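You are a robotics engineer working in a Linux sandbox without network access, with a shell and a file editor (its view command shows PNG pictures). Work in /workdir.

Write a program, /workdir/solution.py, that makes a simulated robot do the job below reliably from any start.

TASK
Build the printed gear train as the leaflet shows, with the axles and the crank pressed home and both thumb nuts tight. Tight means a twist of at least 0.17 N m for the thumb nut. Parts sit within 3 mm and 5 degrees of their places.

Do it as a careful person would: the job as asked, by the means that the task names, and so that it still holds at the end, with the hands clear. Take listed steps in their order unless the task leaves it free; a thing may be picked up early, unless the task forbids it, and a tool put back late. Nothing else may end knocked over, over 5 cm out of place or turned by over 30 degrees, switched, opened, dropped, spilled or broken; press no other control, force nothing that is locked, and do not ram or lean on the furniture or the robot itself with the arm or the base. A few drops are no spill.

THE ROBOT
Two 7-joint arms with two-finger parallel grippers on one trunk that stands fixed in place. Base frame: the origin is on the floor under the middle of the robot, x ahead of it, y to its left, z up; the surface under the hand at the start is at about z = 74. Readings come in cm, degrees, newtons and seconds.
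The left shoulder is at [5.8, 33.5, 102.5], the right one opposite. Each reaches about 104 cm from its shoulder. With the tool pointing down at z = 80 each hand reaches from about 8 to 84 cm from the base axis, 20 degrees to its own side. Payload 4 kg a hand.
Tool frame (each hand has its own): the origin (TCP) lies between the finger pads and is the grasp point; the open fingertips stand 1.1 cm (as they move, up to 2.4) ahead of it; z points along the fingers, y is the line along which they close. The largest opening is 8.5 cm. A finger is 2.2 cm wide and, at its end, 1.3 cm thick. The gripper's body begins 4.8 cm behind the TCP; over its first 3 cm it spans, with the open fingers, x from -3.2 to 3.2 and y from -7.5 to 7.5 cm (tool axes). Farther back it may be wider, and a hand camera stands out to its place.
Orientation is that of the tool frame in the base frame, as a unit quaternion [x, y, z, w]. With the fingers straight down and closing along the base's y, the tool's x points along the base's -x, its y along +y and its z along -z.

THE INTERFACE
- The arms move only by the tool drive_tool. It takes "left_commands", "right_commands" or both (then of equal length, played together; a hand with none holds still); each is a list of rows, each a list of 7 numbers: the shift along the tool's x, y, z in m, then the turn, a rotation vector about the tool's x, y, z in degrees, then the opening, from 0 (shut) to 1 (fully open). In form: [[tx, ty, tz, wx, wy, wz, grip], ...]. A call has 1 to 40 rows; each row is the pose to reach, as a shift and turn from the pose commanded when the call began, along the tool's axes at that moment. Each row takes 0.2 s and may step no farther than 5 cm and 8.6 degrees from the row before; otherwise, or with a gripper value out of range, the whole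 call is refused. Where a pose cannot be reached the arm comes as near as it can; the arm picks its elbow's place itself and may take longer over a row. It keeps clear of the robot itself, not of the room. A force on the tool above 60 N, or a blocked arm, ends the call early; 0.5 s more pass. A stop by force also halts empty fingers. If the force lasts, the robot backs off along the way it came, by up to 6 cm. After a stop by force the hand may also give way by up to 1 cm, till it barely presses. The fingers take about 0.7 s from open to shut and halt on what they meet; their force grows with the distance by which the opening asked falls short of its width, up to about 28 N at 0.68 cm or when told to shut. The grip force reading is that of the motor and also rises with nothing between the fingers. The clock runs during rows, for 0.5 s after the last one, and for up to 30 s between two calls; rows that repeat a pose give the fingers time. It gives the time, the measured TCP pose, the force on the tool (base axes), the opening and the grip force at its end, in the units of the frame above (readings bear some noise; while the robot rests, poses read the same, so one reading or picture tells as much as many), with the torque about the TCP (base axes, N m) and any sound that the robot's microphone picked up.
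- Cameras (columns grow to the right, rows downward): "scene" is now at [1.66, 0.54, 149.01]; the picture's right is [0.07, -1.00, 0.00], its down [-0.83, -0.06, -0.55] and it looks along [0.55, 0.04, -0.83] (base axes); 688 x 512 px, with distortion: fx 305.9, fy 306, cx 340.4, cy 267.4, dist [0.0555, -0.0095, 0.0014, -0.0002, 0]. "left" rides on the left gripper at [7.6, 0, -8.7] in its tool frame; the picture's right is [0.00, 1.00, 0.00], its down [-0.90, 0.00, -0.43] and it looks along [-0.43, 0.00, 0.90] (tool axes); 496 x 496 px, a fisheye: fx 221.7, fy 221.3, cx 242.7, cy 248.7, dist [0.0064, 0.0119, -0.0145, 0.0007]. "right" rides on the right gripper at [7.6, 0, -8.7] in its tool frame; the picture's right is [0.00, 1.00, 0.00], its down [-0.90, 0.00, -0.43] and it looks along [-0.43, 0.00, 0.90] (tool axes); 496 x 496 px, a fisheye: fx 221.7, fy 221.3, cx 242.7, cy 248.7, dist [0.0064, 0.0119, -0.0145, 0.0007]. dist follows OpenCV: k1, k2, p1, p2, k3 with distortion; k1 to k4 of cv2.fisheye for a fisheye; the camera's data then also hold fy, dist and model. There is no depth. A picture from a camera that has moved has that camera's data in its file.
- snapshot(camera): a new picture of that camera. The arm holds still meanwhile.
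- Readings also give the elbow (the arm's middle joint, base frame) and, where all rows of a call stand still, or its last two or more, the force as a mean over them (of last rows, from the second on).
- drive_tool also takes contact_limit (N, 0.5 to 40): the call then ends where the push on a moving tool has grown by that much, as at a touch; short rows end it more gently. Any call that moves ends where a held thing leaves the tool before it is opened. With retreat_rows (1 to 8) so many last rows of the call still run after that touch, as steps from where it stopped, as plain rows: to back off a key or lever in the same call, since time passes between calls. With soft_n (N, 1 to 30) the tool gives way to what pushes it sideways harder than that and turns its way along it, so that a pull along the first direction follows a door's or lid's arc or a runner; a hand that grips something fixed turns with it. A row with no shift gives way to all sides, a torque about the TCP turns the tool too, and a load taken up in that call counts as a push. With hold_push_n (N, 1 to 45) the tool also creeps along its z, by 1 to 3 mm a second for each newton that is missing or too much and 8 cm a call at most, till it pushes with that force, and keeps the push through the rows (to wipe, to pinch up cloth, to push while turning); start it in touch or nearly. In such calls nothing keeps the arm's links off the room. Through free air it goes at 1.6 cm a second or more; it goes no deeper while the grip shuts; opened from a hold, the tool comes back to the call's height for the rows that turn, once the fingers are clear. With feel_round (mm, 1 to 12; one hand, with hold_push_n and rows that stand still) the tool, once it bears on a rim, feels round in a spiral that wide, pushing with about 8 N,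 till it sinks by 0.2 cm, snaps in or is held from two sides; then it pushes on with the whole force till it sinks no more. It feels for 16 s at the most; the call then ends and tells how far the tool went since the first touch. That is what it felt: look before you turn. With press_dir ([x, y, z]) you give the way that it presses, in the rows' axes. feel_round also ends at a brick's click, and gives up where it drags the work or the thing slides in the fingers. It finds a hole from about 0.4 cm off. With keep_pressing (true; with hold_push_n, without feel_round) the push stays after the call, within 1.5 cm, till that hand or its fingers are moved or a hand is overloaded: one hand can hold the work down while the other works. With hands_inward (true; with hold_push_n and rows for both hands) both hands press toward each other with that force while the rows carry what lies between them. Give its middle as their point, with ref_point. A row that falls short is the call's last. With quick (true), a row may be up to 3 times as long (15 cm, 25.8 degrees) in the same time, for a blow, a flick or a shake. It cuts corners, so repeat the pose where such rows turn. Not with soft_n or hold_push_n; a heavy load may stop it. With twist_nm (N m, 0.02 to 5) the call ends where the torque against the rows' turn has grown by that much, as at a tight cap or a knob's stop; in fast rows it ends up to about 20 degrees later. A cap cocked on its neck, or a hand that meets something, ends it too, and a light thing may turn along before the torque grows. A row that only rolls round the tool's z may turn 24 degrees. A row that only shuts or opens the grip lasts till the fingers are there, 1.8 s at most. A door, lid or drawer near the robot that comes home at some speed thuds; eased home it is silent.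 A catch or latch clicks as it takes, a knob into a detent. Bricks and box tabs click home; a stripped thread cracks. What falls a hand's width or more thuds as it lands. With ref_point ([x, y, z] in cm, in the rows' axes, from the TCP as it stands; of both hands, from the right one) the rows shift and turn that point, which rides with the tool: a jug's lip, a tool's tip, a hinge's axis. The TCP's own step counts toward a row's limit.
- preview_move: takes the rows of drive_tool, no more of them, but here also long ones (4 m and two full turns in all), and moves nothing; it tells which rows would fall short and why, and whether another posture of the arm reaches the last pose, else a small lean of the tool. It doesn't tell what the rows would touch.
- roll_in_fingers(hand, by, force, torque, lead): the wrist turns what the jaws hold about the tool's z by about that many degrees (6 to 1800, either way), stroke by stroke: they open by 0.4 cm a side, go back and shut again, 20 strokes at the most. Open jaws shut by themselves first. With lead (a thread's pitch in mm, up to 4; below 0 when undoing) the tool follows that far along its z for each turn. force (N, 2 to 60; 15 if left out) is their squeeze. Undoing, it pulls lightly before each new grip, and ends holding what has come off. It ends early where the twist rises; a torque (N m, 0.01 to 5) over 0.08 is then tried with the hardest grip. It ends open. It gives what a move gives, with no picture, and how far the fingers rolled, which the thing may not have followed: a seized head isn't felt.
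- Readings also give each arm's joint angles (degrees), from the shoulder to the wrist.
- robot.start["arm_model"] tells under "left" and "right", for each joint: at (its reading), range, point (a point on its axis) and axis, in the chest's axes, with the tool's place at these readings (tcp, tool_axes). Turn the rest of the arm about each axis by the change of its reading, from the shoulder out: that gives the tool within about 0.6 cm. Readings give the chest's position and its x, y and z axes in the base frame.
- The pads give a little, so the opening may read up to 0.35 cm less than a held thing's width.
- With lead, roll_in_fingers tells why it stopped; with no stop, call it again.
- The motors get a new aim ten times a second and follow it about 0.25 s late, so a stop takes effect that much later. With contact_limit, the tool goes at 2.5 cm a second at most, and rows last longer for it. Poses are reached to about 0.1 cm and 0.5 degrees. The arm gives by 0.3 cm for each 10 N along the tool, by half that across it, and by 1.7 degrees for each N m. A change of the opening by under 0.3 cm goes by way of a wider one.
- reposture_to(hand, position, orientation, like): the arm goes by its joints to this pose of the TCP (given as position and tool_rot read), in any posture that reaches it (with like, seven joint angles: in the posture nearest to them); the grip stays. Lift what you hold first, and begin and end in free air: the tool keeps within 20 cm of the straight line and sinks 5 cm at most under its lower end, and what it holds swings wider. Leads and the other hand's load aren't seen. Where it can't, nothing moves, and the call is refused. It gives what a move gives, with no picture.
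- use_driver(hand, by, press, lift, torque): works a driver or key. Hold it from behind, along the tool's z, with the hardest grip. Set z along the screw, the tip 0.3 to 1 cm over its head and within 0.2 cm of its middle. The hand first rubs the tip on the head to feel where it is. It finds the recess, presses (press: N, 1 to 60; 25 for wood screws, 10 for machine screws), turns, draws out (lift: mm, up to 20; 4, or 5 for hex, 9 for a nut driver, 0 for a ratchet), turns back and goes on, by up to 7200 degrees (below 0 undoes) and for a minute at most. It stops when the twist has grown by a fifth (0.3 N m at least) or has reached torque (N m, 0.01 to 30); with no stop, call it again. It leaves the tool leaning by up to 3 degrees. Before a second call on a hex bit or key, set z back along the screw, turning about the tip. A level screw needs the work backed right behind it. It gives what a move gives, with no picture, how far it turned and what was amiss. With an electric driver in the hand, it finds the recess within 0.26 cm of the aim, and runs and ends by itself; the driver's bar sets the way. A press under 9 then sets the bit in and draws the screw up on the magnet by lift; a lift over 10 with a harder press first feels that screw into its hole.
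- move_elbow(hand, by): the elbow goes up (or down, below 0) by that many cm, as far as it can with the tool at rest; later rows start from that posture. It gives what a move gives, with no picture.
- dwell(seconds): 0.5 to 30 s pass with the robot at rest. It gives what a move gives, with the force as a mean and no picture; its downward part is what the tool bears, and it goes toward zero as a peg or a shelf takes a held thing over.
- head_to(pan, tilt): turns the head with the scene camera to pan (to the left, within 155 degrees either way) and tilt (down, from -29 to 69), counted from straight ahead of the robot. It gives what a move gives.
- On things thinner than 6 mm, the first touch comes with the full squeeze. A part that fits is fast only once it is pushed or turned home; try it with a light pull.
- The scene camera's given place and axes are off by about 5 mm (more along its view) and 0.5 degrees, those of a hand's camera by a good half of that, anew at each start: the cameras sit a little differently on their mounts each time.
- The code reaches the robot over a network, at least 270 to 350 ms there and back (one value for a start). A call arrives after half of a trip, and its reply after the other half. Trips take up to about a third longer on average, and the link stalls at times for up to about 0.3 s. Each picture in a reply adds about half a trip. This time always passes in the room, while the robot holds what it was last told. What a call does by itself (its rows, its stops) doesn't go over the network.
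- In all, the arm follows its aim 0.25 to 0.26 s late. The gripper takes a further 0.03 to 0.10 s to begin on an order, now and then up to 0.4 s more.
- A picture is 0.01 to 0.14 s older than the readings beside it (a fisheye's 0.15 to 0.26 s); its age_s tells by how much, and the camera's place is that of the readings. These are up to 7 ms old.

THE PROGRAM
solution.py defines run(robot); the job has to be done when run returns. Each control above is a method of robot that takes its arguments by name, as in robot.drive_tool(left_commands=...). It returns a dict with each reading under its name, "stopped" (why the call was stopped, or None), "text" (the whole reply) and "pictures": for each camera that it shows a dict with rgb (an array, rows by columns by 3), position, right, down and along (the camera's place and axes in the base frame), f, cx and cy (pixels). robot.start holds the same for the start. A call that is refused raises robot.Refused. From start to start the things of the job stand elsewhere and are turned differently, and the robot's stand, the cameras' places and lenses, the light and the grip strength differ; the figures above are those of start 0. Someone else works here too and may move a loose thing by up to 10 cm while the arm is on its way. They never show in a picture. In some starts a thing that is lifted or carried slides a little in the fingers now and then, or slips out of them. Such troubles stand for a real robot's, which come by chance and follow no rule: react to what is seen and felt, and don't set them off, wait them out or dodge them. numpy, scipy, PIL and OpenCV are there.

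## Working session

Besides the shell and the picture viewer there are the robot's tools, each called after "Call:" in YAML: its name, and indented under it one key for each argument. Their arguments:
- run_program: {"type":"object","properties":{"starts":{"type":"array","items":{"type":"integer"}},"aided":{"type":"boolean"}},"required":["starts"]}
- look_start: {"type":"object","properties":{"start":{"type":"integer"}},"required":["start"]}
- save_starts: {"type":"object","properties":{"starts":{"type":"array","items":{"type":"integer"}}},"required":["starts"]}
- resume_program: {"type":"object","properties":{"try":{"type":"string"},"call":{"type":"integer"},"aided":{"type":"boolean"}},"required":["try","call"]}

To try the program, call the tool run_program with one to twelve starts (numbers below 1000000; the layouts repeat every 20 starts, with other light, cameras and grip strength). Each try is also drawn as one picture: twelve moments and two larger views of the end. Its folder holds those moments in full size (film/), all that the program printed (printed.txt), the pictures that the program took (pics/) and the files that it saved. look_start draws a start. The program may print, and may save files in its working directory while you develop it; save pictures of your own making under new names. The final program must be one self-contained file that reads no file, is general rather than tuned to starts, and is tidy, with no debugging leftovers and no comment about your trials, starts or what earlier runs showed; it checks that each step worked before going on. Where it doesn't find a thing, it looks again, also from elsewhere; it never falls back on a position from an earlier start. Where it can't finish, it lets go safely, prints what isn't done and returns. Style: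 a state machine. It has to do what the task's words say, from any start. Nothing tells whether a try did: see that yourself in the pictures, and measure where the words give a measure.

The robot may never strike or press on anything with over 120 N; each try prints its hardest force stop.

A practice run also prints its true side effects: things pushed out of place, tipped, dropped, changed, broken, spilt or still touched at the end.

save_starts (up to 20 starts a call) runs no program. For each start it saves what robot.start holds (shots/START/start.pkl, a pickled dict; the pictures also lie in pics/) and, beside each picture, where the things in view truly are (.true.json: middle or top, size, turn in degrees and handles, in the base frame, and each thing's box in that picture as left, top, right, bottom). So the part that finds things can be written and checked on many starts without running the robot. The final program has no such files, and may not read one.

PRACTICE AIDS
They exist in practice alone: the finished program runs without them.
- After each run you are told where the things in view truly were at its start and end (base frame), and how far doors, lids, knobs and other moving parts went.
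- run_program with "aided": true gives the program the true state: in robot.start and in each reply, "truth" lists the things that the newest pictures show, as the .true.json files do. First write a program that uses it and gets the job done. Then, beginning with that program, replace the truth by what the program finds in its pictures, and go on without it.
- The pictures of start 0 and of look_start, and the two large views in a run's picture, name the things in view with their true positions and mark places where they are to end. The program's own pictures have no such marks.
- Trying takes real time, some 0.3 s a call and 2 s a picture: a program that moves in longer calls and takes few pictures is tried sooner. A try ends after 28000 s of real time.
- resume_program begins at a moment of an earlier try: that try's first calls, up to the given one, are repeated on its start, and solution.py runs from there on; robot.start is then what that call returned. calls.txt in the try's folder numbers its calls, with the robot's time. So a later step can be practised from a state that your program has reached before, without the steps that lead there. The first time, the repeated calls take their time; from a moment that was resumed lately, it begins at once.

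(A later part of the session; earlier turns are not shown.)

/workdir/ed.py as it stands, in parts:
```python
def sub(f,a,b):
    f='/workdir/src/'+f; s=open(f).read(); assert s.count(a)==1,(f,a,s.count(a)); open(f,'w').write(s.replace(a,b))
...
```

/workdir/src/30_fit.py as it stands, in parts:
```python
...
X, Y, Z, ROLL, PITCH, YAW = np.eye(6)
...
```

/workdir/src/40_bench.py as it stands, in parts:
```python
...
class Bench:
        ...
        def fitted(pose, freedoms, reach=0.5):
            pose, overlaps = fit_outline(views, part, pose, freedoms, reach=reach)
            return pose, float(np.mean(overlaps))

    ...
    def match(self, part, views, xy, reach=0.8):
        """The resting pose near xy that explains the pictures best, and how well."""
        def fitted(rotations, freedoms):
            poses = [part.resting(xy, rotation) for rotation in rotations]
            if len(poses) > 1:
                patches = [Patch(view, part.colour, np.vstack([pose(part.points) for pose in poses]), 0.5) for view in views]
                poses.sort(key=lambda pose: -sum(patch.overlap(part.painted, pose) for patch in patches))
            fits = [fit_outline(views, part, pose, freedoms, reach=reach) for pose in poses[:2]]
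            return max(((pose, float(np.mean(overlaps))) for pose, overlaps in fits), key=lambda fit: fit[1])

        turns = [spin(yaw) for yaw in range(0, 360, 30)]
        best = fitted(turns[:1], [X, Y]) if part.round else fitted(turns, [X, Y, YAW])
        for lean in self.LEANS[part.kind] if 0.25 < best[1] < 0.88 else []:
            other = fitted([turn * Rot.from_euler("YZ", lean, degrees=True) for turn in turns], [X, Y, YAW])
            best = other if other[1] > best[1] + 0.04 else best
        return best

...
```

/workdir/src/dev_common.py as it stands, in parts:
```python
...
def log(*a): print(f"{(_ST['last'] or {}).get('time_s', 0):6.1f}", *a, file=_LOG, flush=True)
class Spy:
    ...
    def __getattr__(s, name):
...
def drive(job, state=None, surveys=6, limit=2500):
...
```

```bash
cd /workdir && sed -n 1,250p src/70_job.py
```

```text
NUT_TORQUE, TIGHT = 0.25, 0.17
PATIENCE = 14


class Job:
    """The state machine. Each state is a method that returns the next state."""

    def __init__(self, robot):
        self.robot, self.bench = robot, Bench()
        self.hands = [Hand(robot, "left"), Hand(robot, "right")]
        self.hand, self.calibrated = self.hands[0], False
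        self.part = self.grasp = self.held = self.trouble = None
        self.tried, self.setbacks, self.surveys = [], 0, 0

    def run(self):
        state = self.prepare
        while state:
            try:
                state = state()
            except (Trouble, self.robot.Refused) as trouble:
                state = self.note(trouble)

    def note(self, trouble):
        print(f"Setback: {trouble}.")
        self.trouble, self.setbacks = trouble, self.setbacks + 1
        return self.recover if self.setbacks <= PATIENCE else self.give_up

    # Moving and looking

    def planner(self):
        return Planner(self.bench, self.hands, self.part)

    def go(self, goal):
        self.hand.travel(self.planner().way(self.hand, goal, self.held if self.hand.holding else None))

    def rise(self, level=TRAVEL):
        if self.hand.aim[2] < level - 0.3:
            self.hand.shift(UP * (level - self.hand.aim[2]), 1.5)

    def park(self, hand):
        self.hand = hand
        if np.linalg.norm(hand.aim - hand.parking.p) > 2:
            self.go(hand.parking)
            if np.abs(hand.reading("joint angles") - hand.PARKED_JOINTS).max() > 20:
                hand.take_posture()

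    def use(self, hand):
        self.park(self.hands[1 - self.hands.index(hand)])
        self.hand = hand

    def look_from(self, poses):
        """A picture from the first of the poses that the hand can get to, in a list; empty if there is none."""
        hand, planner = self.hand, self.planner()
        for pose in poses:
            if hand.strain(pose) + 9 * planner.crowding(pose, hand.opening) < 9:
                try:
                    self.go(pose)
                except OutOfReach:
                    hand.adopt()
                return [hand.look()]
        return []

    def look_down_on(self, point, beyond=0.0):
        """A picture from as nearly over the point as the hand can get, or from a little short of it."""
        rotation = self.grasp.tool.r
        upright = facing(self.hand.split(rotation)[1])
        poses = [Pose(at(point - share * r.apply(CAMERA_IN_TOOL + [beyond, 0, 0]), TRAVEL + lift), r)
                 for lift in (0, 5) for share in (1, 0.7, 0.4, 0) for r in (upright, rotation)]
        views = self.look_from(poses)
        if not views:
            raise Absent(f"the {self.part.name} cannot be looked at")
        return views

    def look_around(self, point):
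        """Slanting pictures of a point from as many sides as the hand can get to."""
        hand, views = self.hand, []
        yaws = hand.side * np.arange(10, 290, 90)
        hand.opening = hand.FULL_OPENING
        for yaw in yaws if hand.side * hand.split(hand.turn)[1] < 145 else yaws[::-1]:
            rotations = [facing(yaw, pitch) for pitch in (15, 0, -15)]
            views += self.look_from(Pose(at(point + r.apply([2, 0, -7]), TRAVEL + lift), r) for lift in (0, 3) for r in rotations)
        return views

    def look_with_both(self, poses_of):
        views = []
        for hand in sorted(self.hands, key=lambda hand: hand is not self.hand):
            self.use(hand)
            hand.opening = hand.FULL_OPENING
            for pose in poses_of(hand):
                views += self.look_from([pose])
        return views

    def plan(self):
        self.grasp = self.planner().best_grasp(self.part.pose, self.tried)
        if self.grasp is None:
            raise Absent(f"no hand reaches the {self.part.name}")
        self.use(self.grasp.hand)
        self.hand.opening = self.grasp.hold.width + GAP

    def hover(self):
        """Holds the open fingers just over the part."""
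        tool, part = self.grasp.tool, self.part
        clearance = part.pose(part.points)[:, 2].max() + 1.2 - tool(gripper_points(round(self.hand.opening, 1)))[:, 2].min()
        pose = Pose(tool.p + UP * clearance, tool.r)
        if np.linalg.norm(pose.p - self.hand.aim) > 0.5 or (pose.r * self.hand.turn.inv()).magnitude() > 0.05:
            self.go(pose)
        return pose

    def close_on(self, tool):
        """Lowers the open fingers to this pose and grips the part."""
        hand, width = self.hand, self.grasp.hold.width
        stopped = hand.follow([(Pose(tool.p + 0.5 * UP, tool.r), 0.5), (tool, 0.2)], contact_limit=4)
        if stopped and hand.position[2] > tool.p[2] + 0.3:
            raise Lost(f"the fingers met something beside the {self.part.name}")
        hand.set_opening(0)
        if abs(hand.width - width) > 0.35:
            raise Lost(f"the fingers did not close on the {self.part.name}")
        hand.holding = self.part.handled = True

    def lift_clear(self):
        """Lifts the held part a little, or off the post that it is on, without tugging. Returns whether it came."""
        hand, points = self.hand, self.hand.pose(self.held(self.part.points))
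        planner = self.planner()
        level = hand.aim[2] + np.clip(planner.overlap(planner.near, points) + 0.4, 1.3, 6.5)
        for _ in range(3):
            if not hand.shift(UP * (level - hand.aim[2]), 0.4, contact_limit=6):
                return True
        return False

    def let_go(self):
        self.hand.set_opening(self.grasp.hold.width + 1.1)
        self.rise(TRAVEL + 2.5 * (self.part.kind == "crank"))

    def raised(self, by, turn=0.0, aside=(0, 0)):
        """The tool's pose with the part so far above its seat, turned about its axis and shifted aside."""
        seat = self.bench.base * self.part.seat
        return seat * Pose(at(aside, by), spin(turn)) * seat.inverse() * self.goal

    def gap(self):
        """How far the held part still is from its seat."""
        return float(self.hand.position[2] - self.goal.p[2])

    def mouth(self):
        """How far the part is from its seat when it meets its post."""
        return self.part.entry - self.part.seat.p[2]

    def stir(self, top, bottom, radius, turn=0.0):
        """Lowers the part a little in a widening spiral, so that posts find their holes."""
        share, angle = np.arange(1, 41) / 40, np.arange(40) * np.pi / 4
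        width = np.minimum(np.minimum(1.0, 1.15 * share), 8 * (1 - share))
        self.hand.play([self.raised(top + (bottom - top) * t, turn * w * np.sin(0.37 * a), radius * w * np.array([np.cos(a), np.sin(a)]))
                        for t, a, w in zip(share, angle, width)])

    # Finding and taking

    def prepare(self):
        for hand in self.hands:
            hand.take_posture()
        return self.survey

    def survey(self):
        """Looks over the whole table and finds the base, the rack and the parts that are still loose."""
        bench, aside = self.bench, (0, 5, -5)[self.surveys % 3]
        self.surveys += 1

        def row(hand, x):
            return [Pose((x, hand.side * (y - aside), 96), facing(hand.side * 20, 8)) for y in (35, 12)]

        def round_base(hand):
            turns = [(hand.side * yaw, pitch) for yaw, pitch in ((20, 22), (20, 0), (110, 0), (200, 0), (200, -22))]
            return [Pose(at(bench.base.p + facing(yaw).apply([0.3 * pitch, 0, 0]) - facing(yaw, pitch).apply(CAMERA_IN_TOOL), 89),
                         facing(yaw, pitch)) for yaw, pitch in (turns[1::2] if self.calibrated else turns)]

        views = []
        if self.part and self.part.handled and self.part.pose:
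            views += self.look_around(self.part.pose(self.part.middle))
        views += self.look_with_both(lambda hand: row(hand, 45))
        guess = bench.find_base(views)
        bench.base = bench.base or guess
        views += self.look_with_both(lambda hand: row(hand, min(bench.base.p[0] + 21, 68)) + round_base(hand))
        if not self.calibrated:
            base, agreeing = calibrate(self.hands, views, bench.BASE_RIM, bench.base)
            bench.base, self.calibrated = Pose(at(base.p, TABLE), base.r), agreeing > 0.75
            if not self.calibrated:
                bench.base = None
                raise Lost("the pictures of the base do not agree")
        bench.follow_base(views, [guess])
        bench.find_loose(views)
        return self.choose

    def choose(self):
        """Takes the next step of the leaflet."""
        part = next((part for part in self.bench.parts if not part.fitted), None)
        if part is None:
            return self.finish
        if part is not self.part:
            self.part, self.tried, self.setbacks = part, [], 0
        if part.entered:
            return self.resume
        if part.pose is None:
            raise Lost(f"the {part.name} is nowhere to be seen")
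        return self.find

    def find(self):
        """Looks at the part from close by to learn exactly how it stands."""
        part = self.part
        self.plan()
        if part.kind in ("axle", "bridge"):
            return self.find_axle if part.kind == "axle" else self.find_bridge
        standing = part.pose.tilt < 4 and abs(part.pose.p[2] - TABLE) < 0.1
        return self.find_standing if standing and not self.tried else self.inspect

    def find_axle(self):
        bench, part = self.bench, self.part
        top = part.pose(2 * part.middle)
        tops = axle_tops(self.look_down_on(top, 1.5)[0], top, 1.5)
        if not tops:
            raise Lost(f"{part.name} is not where it was")
        part.pose = Pose(tops[0] - 2 * part.middle)
        return self.pick

    def find_bridge(self):
        part = self.part
        views = self.look_down_on(part.pose([4, 0, 0])) + self.look_down_on(part.pose([AXLE_X[0], 0, 0]))
        part.pose = self.bench.measure_bridge(views, part.pose)
        return self.pick

    def find_standing(self):
        bench, part = self.bench, self.part
        views = self.look_down_on(part.pose(part.middle))
        pose, overlap = bench.match(part, views, part.pose(part.middle))
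        if overlap < 0.45:
            raise Absent(f"the {part.name} is not where it was")
        part.pose = pose
        if overlap < 0.75 or pose.tilt > 4:
            return self.inspect
        self.plan()
        self.hover()
        views.append(self.hand.look())
        sliding = [X, Y] if part.round else [X, Y, YAW]
        free, overlaps = fit_outline(views, part, pose, sliding + [Z], reach=0.3)
        if overlaps[1] < 0.3:
            raise Lost(f"the {part.name} has moved")
        if min(overlaps) < 0.75 or abs(free.p[2] - TABLE) > 0.25:
            return self.inspect
        part.pose = fit_outline(views, part, pose, sliding, reach=0.2)[0]
        return self.pick
```

```bash
cd /workdir && sed -n 251,480p src/70_job.py; cat src/dev_common.py src/dev_run.py src/dev_nut.py
```

```text
    def inspect(self):
        """Looks from all sides at a part that may lie, lean, or sit on its post."""
        bench, part = self.bench, self.part
        point = part.pose(part.middle)
        pose, overlap = bench.examine(part, self.look_down_on(point) + self.look_around(point), point)
        offset = pose(part.middle) - (bench.base * part.seat)(part.middle)
        on_post = np.linalg.norm(offset[:2]) < 0.45 and min(pose.tilt, 180 - pose.tilt * part.reversible) < 15
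        if overlap < (0.45 if on_post else 0.62 if part.handled and np.linalg.norm(offset) < 18 else 0.72):
            raise Absent(f"the {part.name} is not where it was taken to be")
        part.pose = pose
        if on_post:
            part.entered = part.kind in ("nut", "crank") and offset[2] < self.mouth() - 0.3
            part.fitted = not part.entered and abs(offset[2]) < (0.8 if part.kind == "spacer" else 0.42)
        return self.choose if part.entered or part.fitted else self.pick

    def pick(self):
        self.plan()
        hand, part, grasp = self.hand, self.part, self.grasp
        self.tried.append(grasp)
        hand.settle(self.hover(), 0.13)
        self.close_on(grasp.tool)
        self.held = hand.pose.inverse() * grasp.tool * grasp.held
        self.held = Pose(self.held.p * [1, 0, 1] + grasp.held.p * [0, 1, 0], grasp.held.r)
        if not self.lift_clear():
            hand.holding = False
            raise Lost(f"the {part.name} does not come free")
        return self.offer if grasp.direct else self.set_down

    def set_down(self):
        """Stands the part on a free place, from where it can be taken in a better way."""
        hand, part = self.hand, self.part
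        pose = self.planner().rest_for(self.grasp, self.held)
        tool = pose * self.held.inverse()
        self.go(Pose(tool.p + part.leeway * UP, tool.r))
        hand.follow([(Pose(tool.p - 0.8 * UP, tool.r), 0.1)], contact_limit=2)
        place = hand.pose(self.held(part.middle))
        part.pose = part.resting(place, spin(pose.yaw) if self.grasp.rights else pose.r)
        self.tried = [self.grasp] * (self.grasp.tilt_left > 1)
        self.let_go()
        return self.survey if self.grasp.direct else self.find

    # Fitting

    def offer(self):
        """Carries the part to the base, measures both once more, and holds it just over its place."""
        bench, hand, part = self.bench, self.hand, self.part
        self.goal = self.planner().over_seat(hand, self.held)[1]
        self.go(self.raised(self.mouth() + part.leeway))
        if abs(hand.width - self.grasp.hold.width) > 0.35:
            raise Slid(f"the {part.name} has turned in the fingers")
        view = hand.look()
        self.held = bench.in_hand(part, view, self.held)
        bench.follow_base([view.without([(view.tool * self.held)(solid) for solid in part.solids])])
        self.goal = self.planner().over_seat(hand, self.held)[1]
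        if hand.follow([(self.raised(self.mouth() + 0.5), 0.22)], contact_limit=4) and self.gap() > self.mouth() + 0.55:
            raise Slid(f"the {part.name} has slid down in the fingers")
        hand.settle(self.raised(self.mouth() + 0.5))
        return self.lay_bridge if part.kind == "bridge" else self.enter

    def enter(self):
        """Lowers the part onto its post or into its hole, feeling for the way if it lands on the rim."""
        hand, part, mouth = self.hand, self.part, self.mouth()
        hand.follow([(self.raised(0.3 if part.kind == "nut" else mouth - 0.45), 0.1)], contact_limit=2.5)
        if part.pressed or self.gap() > mouth - 0.33:
            hand.stay(4, hold_push_n=17 if part.pressed else 3 if part.kind == "gear" else 5, feel_round=4)
        if self.gap() > mouth - 0.33 and not hand.snapped:
            raise Trouble(f"the {part.name} does not go in")
        part.entered = part.pressed or part.kind == "nut"
        if part.pressed:
            return self.check if hand.snapped and abs(self.gap()) < 0.3 else self.press
        return self.screw if part.kind == "nut" else self.lower

    def lower(self):
        """Slides the part down its post. A gear that lands on teeth is lifted and turned a little."""
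        hand, gear, turn = self.hand, self.part.kind == "gear", 0.0
        above = 1.15 if gear else 0.5
        for _ in range(3):
            if self.gap() > above + 0.1 and hand.follow([(self.raised(above), 0.35)], contact_limit=5):
                self.stir(self.gap() - 0.05, self.gap() - 0.2, 0.14)
        for next_turn in (9.0, 4.5, -4.5, 6.7, 2.2, -2.2, -6.7, 0.0):
            if self.gap() > 0.12:
                legs = [(self.raised(level, turn), pace) for level, pace in ((0.6, 0.07), (-0.2, 0.13)) if level < self.gap()]
                hand.follow(legs, contact_limit=2.8)
            if not gear or not 0.35 < self.gap() < 1.25:
                break
            hand.follow([(self.raised(1.2, turn), 0.1)], contact_limit=4.5)
            if self.gap() < 1.0:
                break
            hand.follow([(self.raised(1.2, next_turn), 0.3)])
            turn = next_turn
        return self.check

    def lay_bridge(self):
        """Works the bridge over the studs and the pinion, and then over the axles."""
        hand, mouth = self.hand, self.mouth()
        hand.follow([(self.raised(mouth - 0.4), 0.05)], contact_limit=2)
        level = min(self.gap(), mouth + 0.15)
        for attempt in range(4):
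            self.stir(level - 0.1 - 0.05 * attempt, level - 0.3 - 0.05 * attempt, 0.2 + 0.06 * attempt, 0.3 * attempt)
            hand.follow([(self.raised(level - 0.5), 0.05)])
            hand.stay(3)
            if np.linalg.norm(hand.moment[:2]) < 0.12 and hand.force[2] < 1.5:
                break
        for attempt in range(6):
            hand.follow([(self.raised(-0.2), 0.08)], contact_limit=3)
            if self.gap() < 0.42:
                return self.check
            level, push = self.gap(), 0.08 * (attempt % 3)
            self.stir(level - 0.1 - push, level - 0.3 - push, 0.22 + 0.02 * attempt)
            if self.gap() > level - 0.3:
                hand.follow([(self.raised(level + 0.3), 0.1)])
        raise Trouble("the bridge does not go down over the axles")

    def resume(self):
        """Goes back to a part that is on its place but not home yet."""
        part = self.part
        part.pose = self.bench.base * part.seat
        self.plan()
        self.goal = self.grasp.tool
        self.hover()
        return self.screw if part.kind == "nut" else self.press

    def press(self):
        """Presses a part that has entered home with the closed fingertips."""
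        hand, part = self.hand, self.part
        top = self.bench.base(part.seat.p + UP * part.painted[0][:, 2].max()) + UP * tip_length(0)
        self.let_go()
        hand.set_opening(0)
        hand.follow([(Pose(top + 1.8 * UP, hand.turn), 0.6)], contact_limit=4)
        hand.follow([(Pose(top - 0.3 * UP, hand.turn), 0.15)], contact_limit=3)
        hand.stay(8, hold_push_n=30)
        short = hand.position[2] - top[2]
        self.rise(TRAVEL + 2.5)
        if abs(short) > 0.25:
            part.entered = short > 0 and self.setbacks % 3 < 2
            raise Trouble(f"the {part.name} does not go home")
        return self.check

    def screw(self):
        """Runs the thumb nut down its stud till it bears."""
        hand = self.hand
        for _ in range(8):
            if not hand.holding:
                hand.follow([(self.raised(0.2), 0.2)], contact_limit=4)
            stopped = hand.roll(720, NUT_TORQUE)
            if stopped and "torque" in stopped:
                return self.tighten
            if stopped:
                break
        self.part.entered = False
        raise Misplaced(f"the {self.part.name} does not run down")

    def tighten(self):
        """Turns the nut on with the hardest grip and measures the twist that it bears."""
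        hand, twists = self.hand, []
        for _ in range(3):
            hand.follow([(self.raised(0.1), 0.2)], contact_limit=4)
            hand.set_opening(0)
            for _ in range(9):
                hand.play([Pose(hand.aim, spin(-turn) * hand.turn) for turn in np.linspace(1.75, 7.0, 4)])
                twists.append(hand.moment[2])
                if len(twists) > 5 and sorted(twists)[-3] > TIGHT and np.mean(twists[-6:]) > 0.6 * TIGHT:
                    self.twists = twists
                    return self.check
            hand.set_opening(3.5)
        raise Trouble(f"the {self.part.name} does not come tight")

    def check(self):
        """Lets go and looks whether the part sits on its seat."""
        bench, hand, part = self.bench, self.hand, self.part
        self.let_go()
        part.pose, part.entered = bench.base * part.seat, False
        if part.kind != "axle":
            view = hand.look()
            bench.follow_base([view.without([part.pose(solid) for solid in part.solids])])
            if not bench.is_seated(part, view):
                raise Misplaced(f"the {part.name} is not on its seat")
        part.fitted = True
        for axle in bench.of_kind("axle")[1:]:
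            if hand.tugged and axle is not part and axle.seat.p[0] == part.seat.p[0] and part.entry == AXLE_TOP:
                axle.fitted, axle.entered = False, True
        hand.tugged = False
        return self.choose

    # Setbacks and the end

    def recover(self):
        """Draws the hand back and decides where to go on."""
        hand, part, trouble = self.hand, self.part, self.trouble
        if hand.holding:
            self.lift_clear()
            retry = self.grasp.direct and self.setbacks % 3 and not isinstance(trouble, (Slid, Lost))
            return self.offer if retry else self.set_down
        if isinstance(trouble, Absent):
            self.bench.dismissed.append((part.kind, part.pose(part.middle)))
        if isinstance(trouble, Slipped):
            part.pose, part.entered = part.resting(hand.position, part.pose.r), False
        else:
            hand.set_opening(max(hand.width, self.grasp.hold.width if self.grasp else 0) + 1.1)
        self.rise()
        return self.inspect if isinstance(trouble, Misplaced) and part.kind != "bridge" else self.survey

    def leave_here(self):
        self.hand.shift(UP * (TABLE - self.hand.aim[2]), 0.3, contact_limit=2)
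        self.let_go()

    def clear_hands(self):
        for hand in sorted(self.hands, key=lambda hand: hand is not self.hand):
            with suppress(Trouble, self.robot.Refused):
                self.park(hand)

    def give_up(self):
        """Puts down what is held, clears the hands and tells what is left to do."""
        for step in (self.set_down, self.leave_here):
            if self.hand.holding:
                with suppress(Trouble, self.robot.Refused):
                    step()
        self.clear_hands()
        print("Not done:", ", ".join(part.name for part in self.bench.parts if not part.fitted))

    def finish(self):
        self.clear_hands()
        print("The gear train is built.")


def run(robot):
    Job(robot).run()


import pickle as _pk, time as _tm, traceback as _tb
np.set_printoptions(precision=2, suppress=True, linewidth=200)
_LOG = open('log.txt', 'w'); _SH = open('shots.pks', 'wb'); _ST = dict(n=0, truth=[], last=None, tag='')
def log(*a): print(f"{(_ST['last'] or {}).get('time_s', 0):6.1f}", *a, file=_LOG, flush=True)
class Spy:
    def __init__(s, robot): s.r = robot; s.start = robot.start; s.Refused = robot.Refused; _ST['last'] = robot.start
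    def __getattr__(s, name):
        f = getattr(s.r, name)
        def call(**kw):
            r = f(**kw)
            if name == 'snapshot':
                cam = kw['camera']; p = dict(r['pictures'][cam]); l = _ST['last']
                p['rgb'] = cv2.imencode('.png', np.asarray(p['rgb']), [cv2.IMWRITE_PNG_COMPRESSION, 1])[1]
                p.update(tag=_ST['tag'], hand=cam, truth=r.get('truth'), t=l['time_s'])
                if cam != 'scene': p.update(tcp=np.array(l[cam + '_position']), quat=l[cam + '_tool_rot'], width=l[cam + '_gripper_width'])
                _pk.dump(p, _SH); _SH.flush(); _ST['truth'] = r.get('truth') or []; log('snap', _ST['n'], cam, _ST['tag']); _ST['n'] += 1
                return r
            if 'time_s' not in r: return r
            _ST['last'] = r
            h = kw.get('hand') or ('left' if 'left_commands' in kw else 'right')
            ex = [l for l in r['text'].split('\n') if not l.startswith(('time_s', 'left_', 'right_', 'chest', 'head', 'stopped')) and 'joints allow' not in l]
            o = {k: v for k, v in kw.items() if 'commands' not in k and k not in ('hand', 'position', 'orientation', 'like')}
            log(' ', h[0], len(kw.get(h + '_commands', [])) or name, o or '', np.array(r[h + '_position']), 'F', np.array(r[h + '_contact_force']), 'M', np.array(r[h + '_moment']), 'w', r[h + '_gripper_width'], 'q', np.array(r[h + '_joint angles']).astype(int), r['stopped'] or '', ex or '')
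            return r
        return call
def _true_of(part, near):
    names = {'axle': 'steel axle', 'spacer': 'gear spacer', 'pinion': 'drive pinion', 'pillar': 'bridge pillar', 'bridge': 'gear bridge', 'gear': 'gear', 'nut': 'nut', 'crank': 'crank'}
    T = [t for t in _ST['truth'] if t['name'].endswith(names[part.kind])]
    return min(T, key=lambda t: np.linalg.norm(np.array(t['centre']) - near)) if T else None
def drive(job, state=None, surveys=6, limit=2500):
    state = state or job.prepare
    while state:
        _ST['tag'] = f"{state.__name__} {job.part.name if job.part else ''}"; c0 = _tm.process_time()
        log('==', _ST['tag']); name = state.__name__; job.bench.last_check = None
        try:
            state = state()
        except (Trouble, job.robot.Refused) as trouble:
            log('!! TROUBLE', type(trouble).__name__, trouble); print(f"{_ST['last']['time_s']:.0f}s {name}", end=' '); _ST['tag'] = 'recover'
            state = job.note(trouble)
            if job.surveys > surveys or _ST['last']['time_s'] > limit: state = job.give_up
        except Exception:
            log(_tb.format_exc()); print(_tb.format_exc()[-700:]); return
        p = job.part
        if name == 'survey':
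            log('  base', job.bench.base and (job.bench.base.p, round(job.bench.base.yaw, 2)), 'mounts', *[h.mount.round(3).tolist().__repr__().replace(',', '') for h in job.hands], job.hands[0].bias)
            for q in job.bench.parts:
                if not q.fitted and (q.kind != 'axle' or q.handled): log('  LOOSE', q.name, *([q.pose(q.middle), round(q.pose.tilt), round(q.pose.yaw), round(getattr(q, 'score', 0), 2)] if q.pose else ['-']))
        if (name.startswith('find_') or name.startswith('inspect')) and p.pose:
            t = _true_of(p, p.pose(p.middle)); log('  found', p.pose(p.middle), round(p.pose.tilt, 1), round(p.pose.yaw, 1), 'true', t and (t['centre'], t.get('tilt')))
        if name == 'check': log('  CHECK', p.name, job.bench.last_check and np.array(job.bench.last_check))
        if name in ('enter', 'lower', 'lay_bridge'): log('  GAP', name, p.name, round(job.gap(), 2))
        if name == 'pick' and job.grasp: log('  grasp', job.grasp.hand.name, tuple(job.grasp.hold), round(job.grasp.pitch), job.grasp.direct, round(job.grasp.cost, 1))
        if name == 'offer':
            T = [t for t in _ST['truth'] if t['name'].endswith('base')]
            log('  base', job.bench.base.p, round(job.bench.base.yaw, 2), 'true', T and (T[0]['centre'], T[0].get('yaw')), 'held', job.held.p, job.held.r.as_rotvec(degrees=True), 'goal', job.goal.p)
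        if _tm.process_time() - c0 > 2: log(f'  cpu {_tm.process_time() - c0:.1f}')
class J(Job):
    def base_yaw(self):
        self.hand.look(); T = [t for t in _ST['truth'] if 'base' in t['name'] or t['name'].endswith('bridge')]
        log('TW truth', [(t['name'], t['centre'], t.get('yaw')) for t in T])
    def moments(self, n, how):
        hand, ms = self.hand, []
        for _ in range(n):
            if how == 'dwell': hand.reply = self.robot.dwell(seconds=1.0)
            else: hand.stay(1)
            ms.append(hand.moment[2])
        return np.array(ms)
    def tighten(self):
        hand = self.hand
        self.base_yaw()
        first = self.part.name[-1] == '1'
        if first:
            for o in (2.0, 1.8):
                hand.set_opening(o); log('TW grip', o, hand.width, hand.reading('grasp_force'), self.moments(4, 'stay'))
        hand.set_opening(0); log('TW grip', 0, hand.width, hand.reading('grasp_force'), self.moments(4, 'stay'), self.moments(4, 'dwell'))
        y0 = hand.split(hand.rotation)[1]; t0 = hand.turn
        for k in range(1, 9 if first else 7):
            hand.reply = self.robot.drive_tool(**{hand.name + '_commands': [[0, 0, 0, 0, 0, 0.5 * j, 0] for j in (1, 2, 3)]})
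            m = self.moments(4, 'stay'); log('TW ramp', round(hand.split(hand.rotation)[1] - y0, 2), m, round(m.mean(), 2), 'crack' in hand.reply['text'])
        hand.adopt(); self.base_yaw()
        return self.check
def run(robot):
    drive(J(Spy(robot)))
class J(Job):
    def choose(self):
        self.bench.parts = [p for p in self.bench.parts if p.kind in ('pillar', 'bridge', 'nut') and p.name != 'thumb nut 2']
        return Job.choose(self)
    def base_yaw(self):
        self.hand.look(); T = [t for t in _ST['truth'] if 'base' in t['name']]
        log('TW truth', [(t['centre'], t.get('yaw')) for t in T])
    def tighten(self):
        hand = self.hand; total = 0
        for stroke in range(5):
            self.base_yaw(); home = hand.commanded
            hand.set_opening(0)
            for k in range(1, 10):
                hand.reply = self.robot.drive_tool(**{hand.name + '_commands': [[0, 0, 0, 0, 0, 2.0 * j, 0] for j in (1, 2, 3, 4, 5)]})
                ms = [hand.moment[2]]; heard = 'heard' in hand.reply['text']; total += 10
                for _ in range(3): hand.stay(1); ms.append(hand.moment[2])
                log('TW ramp', total, np.array(ms), round(np.mean(ms), 2), round(hand.position[2], 2), heard)
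                if k % 3 == 0: self.base_yaw()
            hand.adopt(); hand.set_opening(3.5); hand.follow([(home, 1)])
        return self.finish
def run(robot):
    drive(J(Spy(robot)))
```

```bash
cd /workdir && cat dv.py t19.py lg.sh ed.py st.py; ls runs; cat t16.py
```

```text
import sys,glob,pickle,types,numpy as np,cv2
sys.path.insert(0,'/workdir')
from tile import tile
np.set_printoptions(precision=2,suppress=True,linewidth=200)
exec(''.join(open(f).read() for f in sorted(glob.glob('/workdir/src/[0-9]*.py'))))
class NS:
    def __init__(s,**k): s.__dict__.update(k)
def pks(run):
    d=glob.glob(f'/workdir/runs/{run}')[0]; import os
    if os.path.exists(d+'/shots.pkl'): return pickle.load(open(d+'/shots.pkl','rb'))
    S=[]; f=open(d+'/shots.pks','rb')
    while True:
        try: p=pickle.load(f)
        except EOFError: return S
        p['rgb']=cv2.imdecode(p['rgb'],1); S.append(p)
def views(run,mounts=None,only=None):
    V=[]; H={h:NS(name=h,mount=np.zeros(6) if mounts is None else mounts[h],bias=np.zeros(3) if mounts is None else mounts.get('bias',np.zeros(3))) for h in('left','right')}
    for i,p in enumerate(pks(run)):
        if p['hand']=='scene': continue
        if only and not only(i,p): V.append(None); continue
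        h=H.get(p['hand'])
        h.width,h.pose=p['width'],Pose(p['tcp'],Rot.from_quat(p['quat']))
        v=View(p,h); v.tag=p['tag']; v.truth=p['truth']; v.i=i; v.p=p; V.append(v)
    return V
DATA=['010_start8','010_start17']+['011_start%d'%s for s in(21,22,23,24,25,27,29,31,34,38,39)]
def crop(v,P,r=45,f=4):
    u=np.round(v.project(P)).astype(int); im=cv2.getRectSubPix(np.ascontiguousarray(v.rgb[...,::-1]),(2*r,2*r),(float(u[0]),float(u[1])))
    return cv2.resize(im,None,fx=f,fy=f,interpolation=cv2.INTER_CUBIC)
def label(im,t): cv2.putText(im,str(t),(4,16),0,.5,(0,0,255),1); return im
M=pickle.load(open('/workdir/mounts.pkl','rb'))
P={p.name:p for p in parts_in_order()}
def which(t):
    n=t['name'];h=t['size'][2]
    if 'spacer' in n: return {0.9:'green spacer',1.8:'blue spacer',2.7:'purple spacer'}.get(h)
    return {'bridge pillar':'pillar 1','drive pinion':'pinion','output gear':'output gear','gear bridge':'bridge','steel axle':'axle 1'}.get(n)
def overlay(v,part,pose,r=45,f=4,mask=False):
    u=np.round(v.project(pose(part.middle))).astype(int); im=crop(v,pose(part.middle),r,f)
    if mask:
        m=(paint(v.balanced(),part.colour)*255*(0.4+0.6*v.valid)+40*~v.valid).clip(0,255).astype(np.uint8)
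        im=cv2.cvtColor(cv2.resize(cv2.getRectSubPix(m,(2*r,2*r),(float(u[0]),float(u[1]))),None,fx=f,fy=f,interpolation=cv2.INTER_NEAREST),cv2.COLOR_GRAY2BGR)
    for s in part.solids:
        uv=(v.project(pose(s))-u+r)*f-.5
        cv2.polylines(im,[cv2.convexHull(np.round(uv*16).astype(np.int32))],True,(255,0,255),1,cv2.LINE_AA,4)
    return im
def runviews(run,only=None):
    import re
    d=glob.glob(f'/workdir/runs/{run}*')[0]
    l=[x for x in open(d+'/log.txt') if 'mounts' in x]
    m=None
    if l:
        a=re.findall(r'\[([^\]]*)\]',l[0].split('mounts')[1]); m={h:np.array(x.split(),float) for h,x in zip(('left','right'),a)}
        if len(a)>2: m['bias']=np.array(a[2].split(),float)
    return views(d.split('/')[-1],m,(lambda i,p:i in only) if only is not None else None)
def sheet(ims,cols,name='a'):
    h=max(i.shape[0] for i in ims); w=max(i.shape[1] for i in ims); rows=-(-len(ims)//cols); S=np.zeros((rows*h,cols*w,3),np.uint8)
    for k,i in enumerate(ims): S[k//cols*h:k//cols*h+i.shape[0],k%cols*w:k%cols*w+i.shape[1]]=i
    cv2.imwrite(f'/workdir/v/{name}.png',S)
def whole(v,f=1): return label(cv2.resize(np.ascontiguousarray(v.rgb[...,::-1]),None,fx=f,fy=f,interpolation=cv2.INTER_AREA),f'{v.i} {v.tag}')
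def survey_shots(run,k):
    import re
    L=open(glob.glob(f'/workdir/runs/{run}*')[0]+'/log.txt').read().split('\n'); out=[];cur=None
    for l in L:
        if '== survey' in l: cur=[]; out.append(cur)
        m=re.search(r'snap (\d+) \w+ survey',l)
        if m: cur.append(int(m[1]))
    return out if k is None else out[k]
def survey_views(run,k): return [v for v in runviews(run,survey_shots(run,k)) if v]
def base_at(run,t):
    import re
    L=[l for l in open(glob.glob(f'/workdir/runs/{run}*')[0]+'/log.txt') if ' base [' in l and 'held' in l and float(l.split()[0])<t][-1]
    m=re.search(r'base \[([^\]]*)\] (\S+)',L); return Pose(np.array(m[1].split(),float),spin(float(m[2])))
from t16 import *
import re
def inspects(run):
    L=open(glob.glob(f'runs/{run}*')[0]+'/log.txt').read().split('\n'); out=[]; cur=None
    for l in L:
        m=re.match(r'\s*([\d.]+) == (\w+) ?(.*)',l)
        if m:
            cur=dict(t=float(m[1]),name=m[3],idx=[]) if m[2]=='inspect' else None
            if cur: out.append(cur)
        elif cur:
            m=re.search(r'snap (\d+)',l)
            if m: cur['idx'].append(int(m[1]))
            m=re.search(r'found \[([^\]]*)\] (\S+) .* true (.*)',l)
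            if m: cur['pt']=np.array(m[1].split(),float); cur['tilt']=m[2]; cur['true']=m[3]
    return out
if __name__=='__main__':
  for s in sys.argv[2:]:
    run=f'{sys.argv[1]}_start{s}'; I=inspects(run); seen=collections.Counter() if 0 else {}
    for c in I:
        seen[c['name']]=seen.get(c['name'],0)+1
        if (seen[c['name']]>2 and 'yellow' in c['name']) or not c['idx']: continue
        V=[v for v in runviews(run,c['idx']) if v]; B,part=bench_at(run,c['t'],c['name']); B.rack=Pose((200,0,74))
        t=time.time(); pose,ov=B.examine(part,V,c['pt']); print(s,int(c['t']),c['name'],len(V),pose(part.middle),round(pose.tilt),round(ov,2),f'{time.time()-t:.0f}s | was',c['pt'],c['tilt'],c['true'])
#!/bin/bash
# lg.sh RUN [from-time] [to-time] [width]
d=$(ls -d runs/$1* | head -1)
sed -E "s/  +/ /g; s/\[ /[/g; s/ q \[[^]]*\]//; s/[a-z]* tool \(row[^)]*\): //; s/the force on the tool changed by as much as was asked[^[]*/TOUCH /; s/it sank and bears again[^[]*/SANK /; s/the (left|right) tool went since the first touch: //; s/'contact_limit'/cl/; s/'hold_push_n'/push/; s/'feel_round'/feel/" $d/log.txt | awk -v a=${2:-0} -v b=${3:-99999} '($1+0)>=a && ($1+0)<=b' | cut -c1-${4:-260}
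def sub(f,a,b):
    f='/workdir/src/'+f; s=open(f).read(); assert s.count(a)==1,(f,a,s.count(a)); open(f,'w').write(s.replace(a,b))
def between(f,a,b,new):
    """replace from the start of marker a up to (not including) marker b"""
    f='/workdir/src/'+f; s=open(f).read(); assert s.count(a)==1,(a,s.count(a)); i=s.index(a); j=s.index(b,i+1) if b else len(s)
    open(f,'w').write(s[:i]+new+s[j:])
import sys,glob,re,collections
run=sys.argv[1]; R=collections.defaultdict(list)
for d in sorted(glob.glob(f'runs/{run}_*')):
    L=open(d+'/log.txt').read().split('\n'); blocks=[]
    for l in L:
        m=re.match(r'\s*([\d.]+) == (\w+) ?(.*)',l)
        if m: blocks.append([float(m[1]),m[2],m[3],[]])
        elif blocks: blocks[-1][3].append(l)
    s=d.split('start')[1]
    for b,n in zip(blocks,blocks[1:]):
        calls=[l for l in b[3] if re.search(r' [lr] \d+ ',l)]; dur=n[0]-b[0]
        gap=[l.split()[-1] for l in b[3] if 'GAP' in l]
        if b[1]=='lower': R['lower '+('gear' if 'gear' in b[2] else 'other')].append(f"{len(calls)}{'s'*sum(' 40 ' in c for c in calls)}" + (f"({s}:{gap[0]})" if gap and float(gap[0])>.35 else ''))
        if b[1]=='enter': R['enter '+re.sub(r'(yellow|green|blue|purple|output|thumb) | \d','',b[2])].append(f"{dur:.0f}"+('f' if any('feel' in c for c in calls) else ''))
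        if b[1] in('lay_bridge','press','screw','tighten','set_down'): R[b[1]].append(f"{dur:.0f}")
        if b[1]=='inspect': R['inspect'].append(f"{s}:{b[2].replace(' ','')}")
for k,v in sorted(R.items()): print(k,' '.join(v))
002_start1
003_start1
004_start0
005_start0
006_start0
007_start0
008_start0
009_start0
010_start17
010_start6
010_start8
011_start21
011_start22
011_start23
011_start24
011_start25
011_start26
011_start27
011_start29
011_start31
011_start34
011_start38
011_start39
012_start26
012_start6
013_start26
013_start31
014_start0
015_start0
015_start2
015_start3
015_start5
015_start7
015_start9
016_start41
016_start44
016_start46
016_start48
016_start50
016_start51
016_start52
016_start53
016_start54
016_start57
016_start58
016_start59
017_start60
017_start61
017_start62
017_start63
017_start64
017_start65
017_start66
017_start67
017_start68
017_start69
017_start70
017_start71
018_start63
018_start64
018_start68
018_start69
from dv import *
import sys,time
def truth_axis(t): return t['centre'],t['tilt']
def bench_at(run,t,name):
    B=Bench(); B.base=base_at(run,t); k=[p.name for p in B.parts].index(name)
    for j,p in enumerate(B.parts): p.fitted=j<k
    B.parts[k].handled=True
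    return B,B.parts[k]
if __name__=='__main__':
  for s,t0,t1,name,pt in ((41,825,850,'output gear',(39.5,-1,75)),(46,845,884,'pillar 1',(55.9,10,75)),(51,540,590,'blue gear',(52,-35.5,75)),(51,690,745,'output gear',(40.9,-1.5,75))):
    run=f'016_start{s}'; S=pks(run); idx=[i for i,p in enumerate(S) if t0<p['t']<t1 and 'find' in p['tag']][:5]
    V=[v for v in runviews(run,idx) if v]; B,part=bench_at(run,min(t0,600),name)
    c=time.time(); pose,ov=B.examine(part,V,np.array(pt,float)); print(s,name,len(V),pose(part.middle),round(pose.tilt,1),round(ov,2),round(time.time()-c,1),'s')
  for s,k,name,last in ((41,2,'output gear',(36.7,.2)),(46,2,'pillar 1',(56,10)),(51,2,'output gear',(38,-1)),(53,1,'green spacer',None),(44,2,'crank',None),(57,1,'thumb nut 1',(26.5,-13.9))):
    run=f'016_start{s}'; V=survey_views(run,k); B,part=bench_at(run,min(V[0].p['t'],640 if s==51 else 1e9),name); B.rack=Pose((70,0,74))
    part.handled=last is not None
    if last: part.pose=Pose(at(last,74))
    c=time.time(); g=B.find_base(V[:4]); n=B.follow_base(V,[g]); B.find_loose(V); print(s,V[0].tag,len(V),'base',g.p,g.yaw,B.base.p,n,round(time.time()-c,1),'s', part.pose and (part.pose(part.middle),round(part.pose.tilt),round(part.score,2)),[p.name for p in B.parts if not p.fitted and not p.pose])
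    if s==46: pickle.dump((B.base.p,B.base.yaw),open('/tmp/x','wb')); B46=B,part
```

View /workdir/start0/pics/000_scene.png

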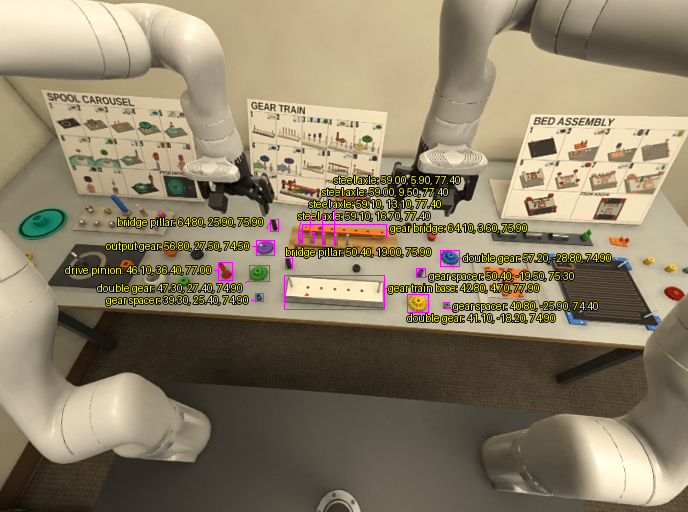

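```bash
cd /workdir && for d in runs/01[5-7]_*; do grep -B3 "TROUBLE Slipped" $d/log.txt | sed -E "s/  +/ /g; s/\[ /[/g; s/ q \[[^]]*\]//; s/ M \[[^]]*\]//" | cut -c1-190 | sed "s|^|${d#runs/} |" ; done | grep -v "^.* --$" | head -70
```

```text
016_start41  759.6 grasp left Hold(width=5.4, height=0.15, x=0.0, slack=90.0, for_fitting=True) 0 True 0.4
016_start41  759.6 == offer output gear
016_start41  764.3 l 17 [36.67 0.23 84.18] F [-0.2 -0.5 -0.3] w 0.0 stopped in row 17 (left hand): the held thing left the tool; the commanded pose is now the measured one 
016_start41  764.3 !! TROUBLE Slipped a part slipped out of the left hand
016_start46  779.8 grasp right Hold(width=1.6, height=1.5, x=0.0, slack=90.0, for_fitting=True) 15 False 11.2
016_start46  779.8 == set_down pillar 1
016_start46  784.5 r 18 [51.65 12.73 79.27] F [0.3 0.2 0.9] w 0.01 
016_start46  784.5 !! TROUBLE Slipped a part slipped out of the right hand
016_start51  477.4 == set_down blue gear
016_start51  480.9 r 10 [51.87 -35.64 78.66] F [0.5 0. 0.3] w 1.37 
016_start51  481.9 r 19 {'contact_limit': 2} [51.87 -35.66 78.71] F [0.1 -0.5 0.1] w 0.0 stopped in row 1 (right hand): the held thing left the tool; the commanded pose is now the measured one 
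016_start51  481.9 !! TROUBLE Slipped a part slipped out of the right hand
016_start51  627.8 grasp left Hold(width=5.4, height=0.15, x=0.0, slack=90.0, for_fitting=True) 0 True 1.3
016_start51  627.8 == offer output gear
016_start51  632.6 l 23 [36.52 -6.45 84.75] F [0.6 1. 0. ] w 0.01 stopped in row 20 (left hand): the held thing left the tool; the commanded pose is now the measured one 
016_start51  632.6 !! TROUBLE Slipped a part slipped out of the left hand
017_start60 1289.2 grasp right (2.4, 0.3, 0.0, 16, True) 0 True 2.1
017_start60 1289.2 == offer crank
017_start60 1291.5 r 29 [60.69 -17.67 79.76] F [-1.2 2.6 1.6] w 0.0 stopped in row 8 (right hand): the held thing left the tool; the commanded pose is now the measured one 
017_start60 1291.5 !! TROUBLE Slipped a part slipped out of the right hand
017_start60 1460.2 grasp right (2.4, 0.3, 0.0, 16, True) 0 True 2.1
017_start60 1460.2 == offer crank
017_start60 1462.8 r 26 [49.5 -12.28 80.43] F [-0.2 0.9 0.9] w 0.01 stopped in row 9 (right hand): the held thing left the tool; the commanded pose is now the measured one 
017_start60 1462.8 !! TROUBLE Slipped a part slipped out of the right hand
017_start63  694.1 grasp right (1.6, 1.5, 0.0, 90.0, True) 0 True 0.2
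017_start63  694.1 == offer pillar 2
017_start63  698.1 r 18 [39.93 -5.37 87.01] F [-0.9 1.9 1.3] w 0.0 stopped in row 16 (right hand): the held thing left the tool; the commanded pose is now the measured one 
017_start63  698.1 !! TROUBLE Slipped a part slipped out of the right hand
017_start65  261.7 grasp left (0.8, 1.5, 0.0, 90.0, True) 0 True 0.3
017_start65  261.7 == offer axle 5
017_start65  264.2 l 14 [48.99 3.22 82.69] F [-0.9 -1.4 0.5] w 0.01 stopped in row 8 (left hand): the held thing left the tool; the commanded pose is now the measured one 
017_start65  264.2 !! TROUBLE Slipped a part slipped out of the left hand
```

```bash
cd /workdir && for s in 62 65 66 71; do echo == $s; cat runs/017_start$s/printed.txt | cut -c1-200; done; ls runs/017_start62
```

```text
== 62
345s check Setback: the blue spacer is not on its seat.
369s inspect Setback: the blue spacer is not where it was taken to be.
493s inspect Setback: the blue spacer is not where it was taken to be.
684s pick Setback: the fingers did not close on the blue spacer.
1022s enter Setback: the yellow gear does not go in.
1058s check Setback: the yellow gear is not on its seat.
1502s lay_bridge Setback: the bridge does not go down over the axles.
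The gear train is built.
== 65
264s offer Setback: a part slipped out of the left hand.
372s find_axle Setback: axle 5 is not where it was.
475s find_axle Setback: axle 5 is not where it was.
582s find_axle Setback: axle 5 is not where it was.
688s find_axle Setback: axle 5 is not where it was.
788s find_axle Setback: axle 5 is not where it was.
896s find_axle Setback: axle 5 is not where it was.
Not done: axle 5, green spacer, blue spacer, purple spacer, pinion, yellow gear, green gear, blue gear, output gear, pillar 1, pillar 2, bridge, thumb nut 1, thumb nut 2, crank
== 66
326s check Setback: the blue spacer is not on its seat.
348s inspect Setback: the blue spacer is not where it was taken to be.
478s inspect Setback: the blue spacer is not where it was taken to be.
546s choose Setback: the blue spacer is nowhere to be seen.
753s pick Setback: the fingers did not close on the blue spacer.
1152s check Setback: the yellow gear is not on its seat.
1234s check Setback: the yellow gear is not on its seat.
1313s check Setback: the yellow gear is not on its seat.
1382s enter Setback: the yellow gear does not go in.
1418s check Setback: the yellow gear is not on its seat.
1502s check Setback: the yellow gear is not on its seat.
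1576s check Setback: the yellow gear is not on its seat.
1649s check Setback: the yellow gear is not on its seat.
1744s check Setback: the yellow gear is not on its seat.
1816s check Setback: the yellow gear is not on its seat.
1895s check Setback: the yellow gear is not on its seat.
1986s check Setback: the yellow gear is not on its seat.
2066s check Setback: the yellow gear is not on its seat.
2134s check Setback: the yellow gear is not on its seat.
2233s check Setback: the yellow gear is not on its seat.
Not done: yellow gear, green gear, blue gear, output gear, pillar 1, pillar 2, bridge, thumb nut 1, thumb nut 2, crank
== 71
321s inspect Setback: the green spacer is not where it was taken to be.
488s check Setback: the blue spacer is not on its seat.
505s inspect Setback: the blue spacer is not where it was taken to be.
617s inspect Setback: the blue spacer is not where it was taken to be.
728s inspect Setback: the blue spacer is not where it was taken to be.
839s inspect Setback: the blue spacer is not where it was taken to be.
950s inspect Setback: the blue spacer is not where it was taken to be.
1063s inspect Setback: the blue spacer is not where it was taken to be.
Not done: blue spacer, purple spacer, pinion, yellow gear, green gear, blue gear, output gear, pillar 1, pillar 2, bridge, thumb nut 1, thumb nut 2, crank
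calls.txt
film
film.png
log.txt
pics
printed.txt
shots.pks
solution.py
```

```bash
cd /workdir && python3 - <<'E'
from ed import *
sub('40_bench.py','''        best = fitted(turns[:1], [X, Y]) if part.round else fitted(turns, [X, Y, YAW])
''','''        best = fitted(turns[:1], [X, Y]) if part.round else fitted(turns, [X, Y, YAW])
        xy = best[0](part.middle)
''')
E
cat >> src/dev_common.py <<'E'
class Dropper(Spy):
    """Practice only: opens the fingers in mid-carry to rehearse the recovery."""
    share = None
    def drive_tool(s, **kw):
        call = Spy.__getattr__(s, 'drive_tool'); key = next(k for k in kw if 'commands' in k); rows = [list(r) for r in kw[key]]
        if s.share is None or not s.job.hand.holding or len(kw) > 1 or len(rows) < 6 or not _ST['tag'].startswith(('offer', 'set_down')): return call(**kw)
        k = int(2 + s.share * (len(rows) - 4)); s.share = None; log('INJECT row', k, 'of', len(rows))
        rows = (rows + [rows[-1]] * 3)[:k + 3]
        for i in range(k, k + 3): rows[i] = rows[i][:6] + [min(1.0, (s.job.hand.width + 0.9) / 8.6)]
        call(**{key: rows}); r = dict(call(**{key: [[0] * 7] * 2})); r['stopped'] = 'the held thing left the tool'
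        return r
E
cat > src/dev_drop.py <<'E'
class J(Job):
    def choose(self):
        for p in self.bench.parts:
            if p.kind == 'axle' and p.handled and not p.fitted: p.gone = True; p.pose = None
        todo = [p for p in self.bench.parts if p.kind in ('axle', 'bridge') and not p.fitted and not hasattr(p, 'gone')]
        if not todo or (todo[0].kind == 'bridge' and todo[0].handled): return self.finish
        self.part, self.tried, self.setbacks = todo[0], [], 0
        self.robot.share = self.rng.uniform(0, 1) if self.rng.uniform() < 0.7 or self.part.kind == 'bridge' else None
        return self.find
def run(robot):
    spy = Dropper(robot); job = spy.job = J(spy); job.rng = np.random.default_rng(int(abs(robot.start['pictures']['scene']['position'][0]) * 1e4) + int(robot.start['left_position'][0] * 100))
    drive(job, surveys=9)
E
./mk.sh dev_drop && echo ok
```

```text
ok
```

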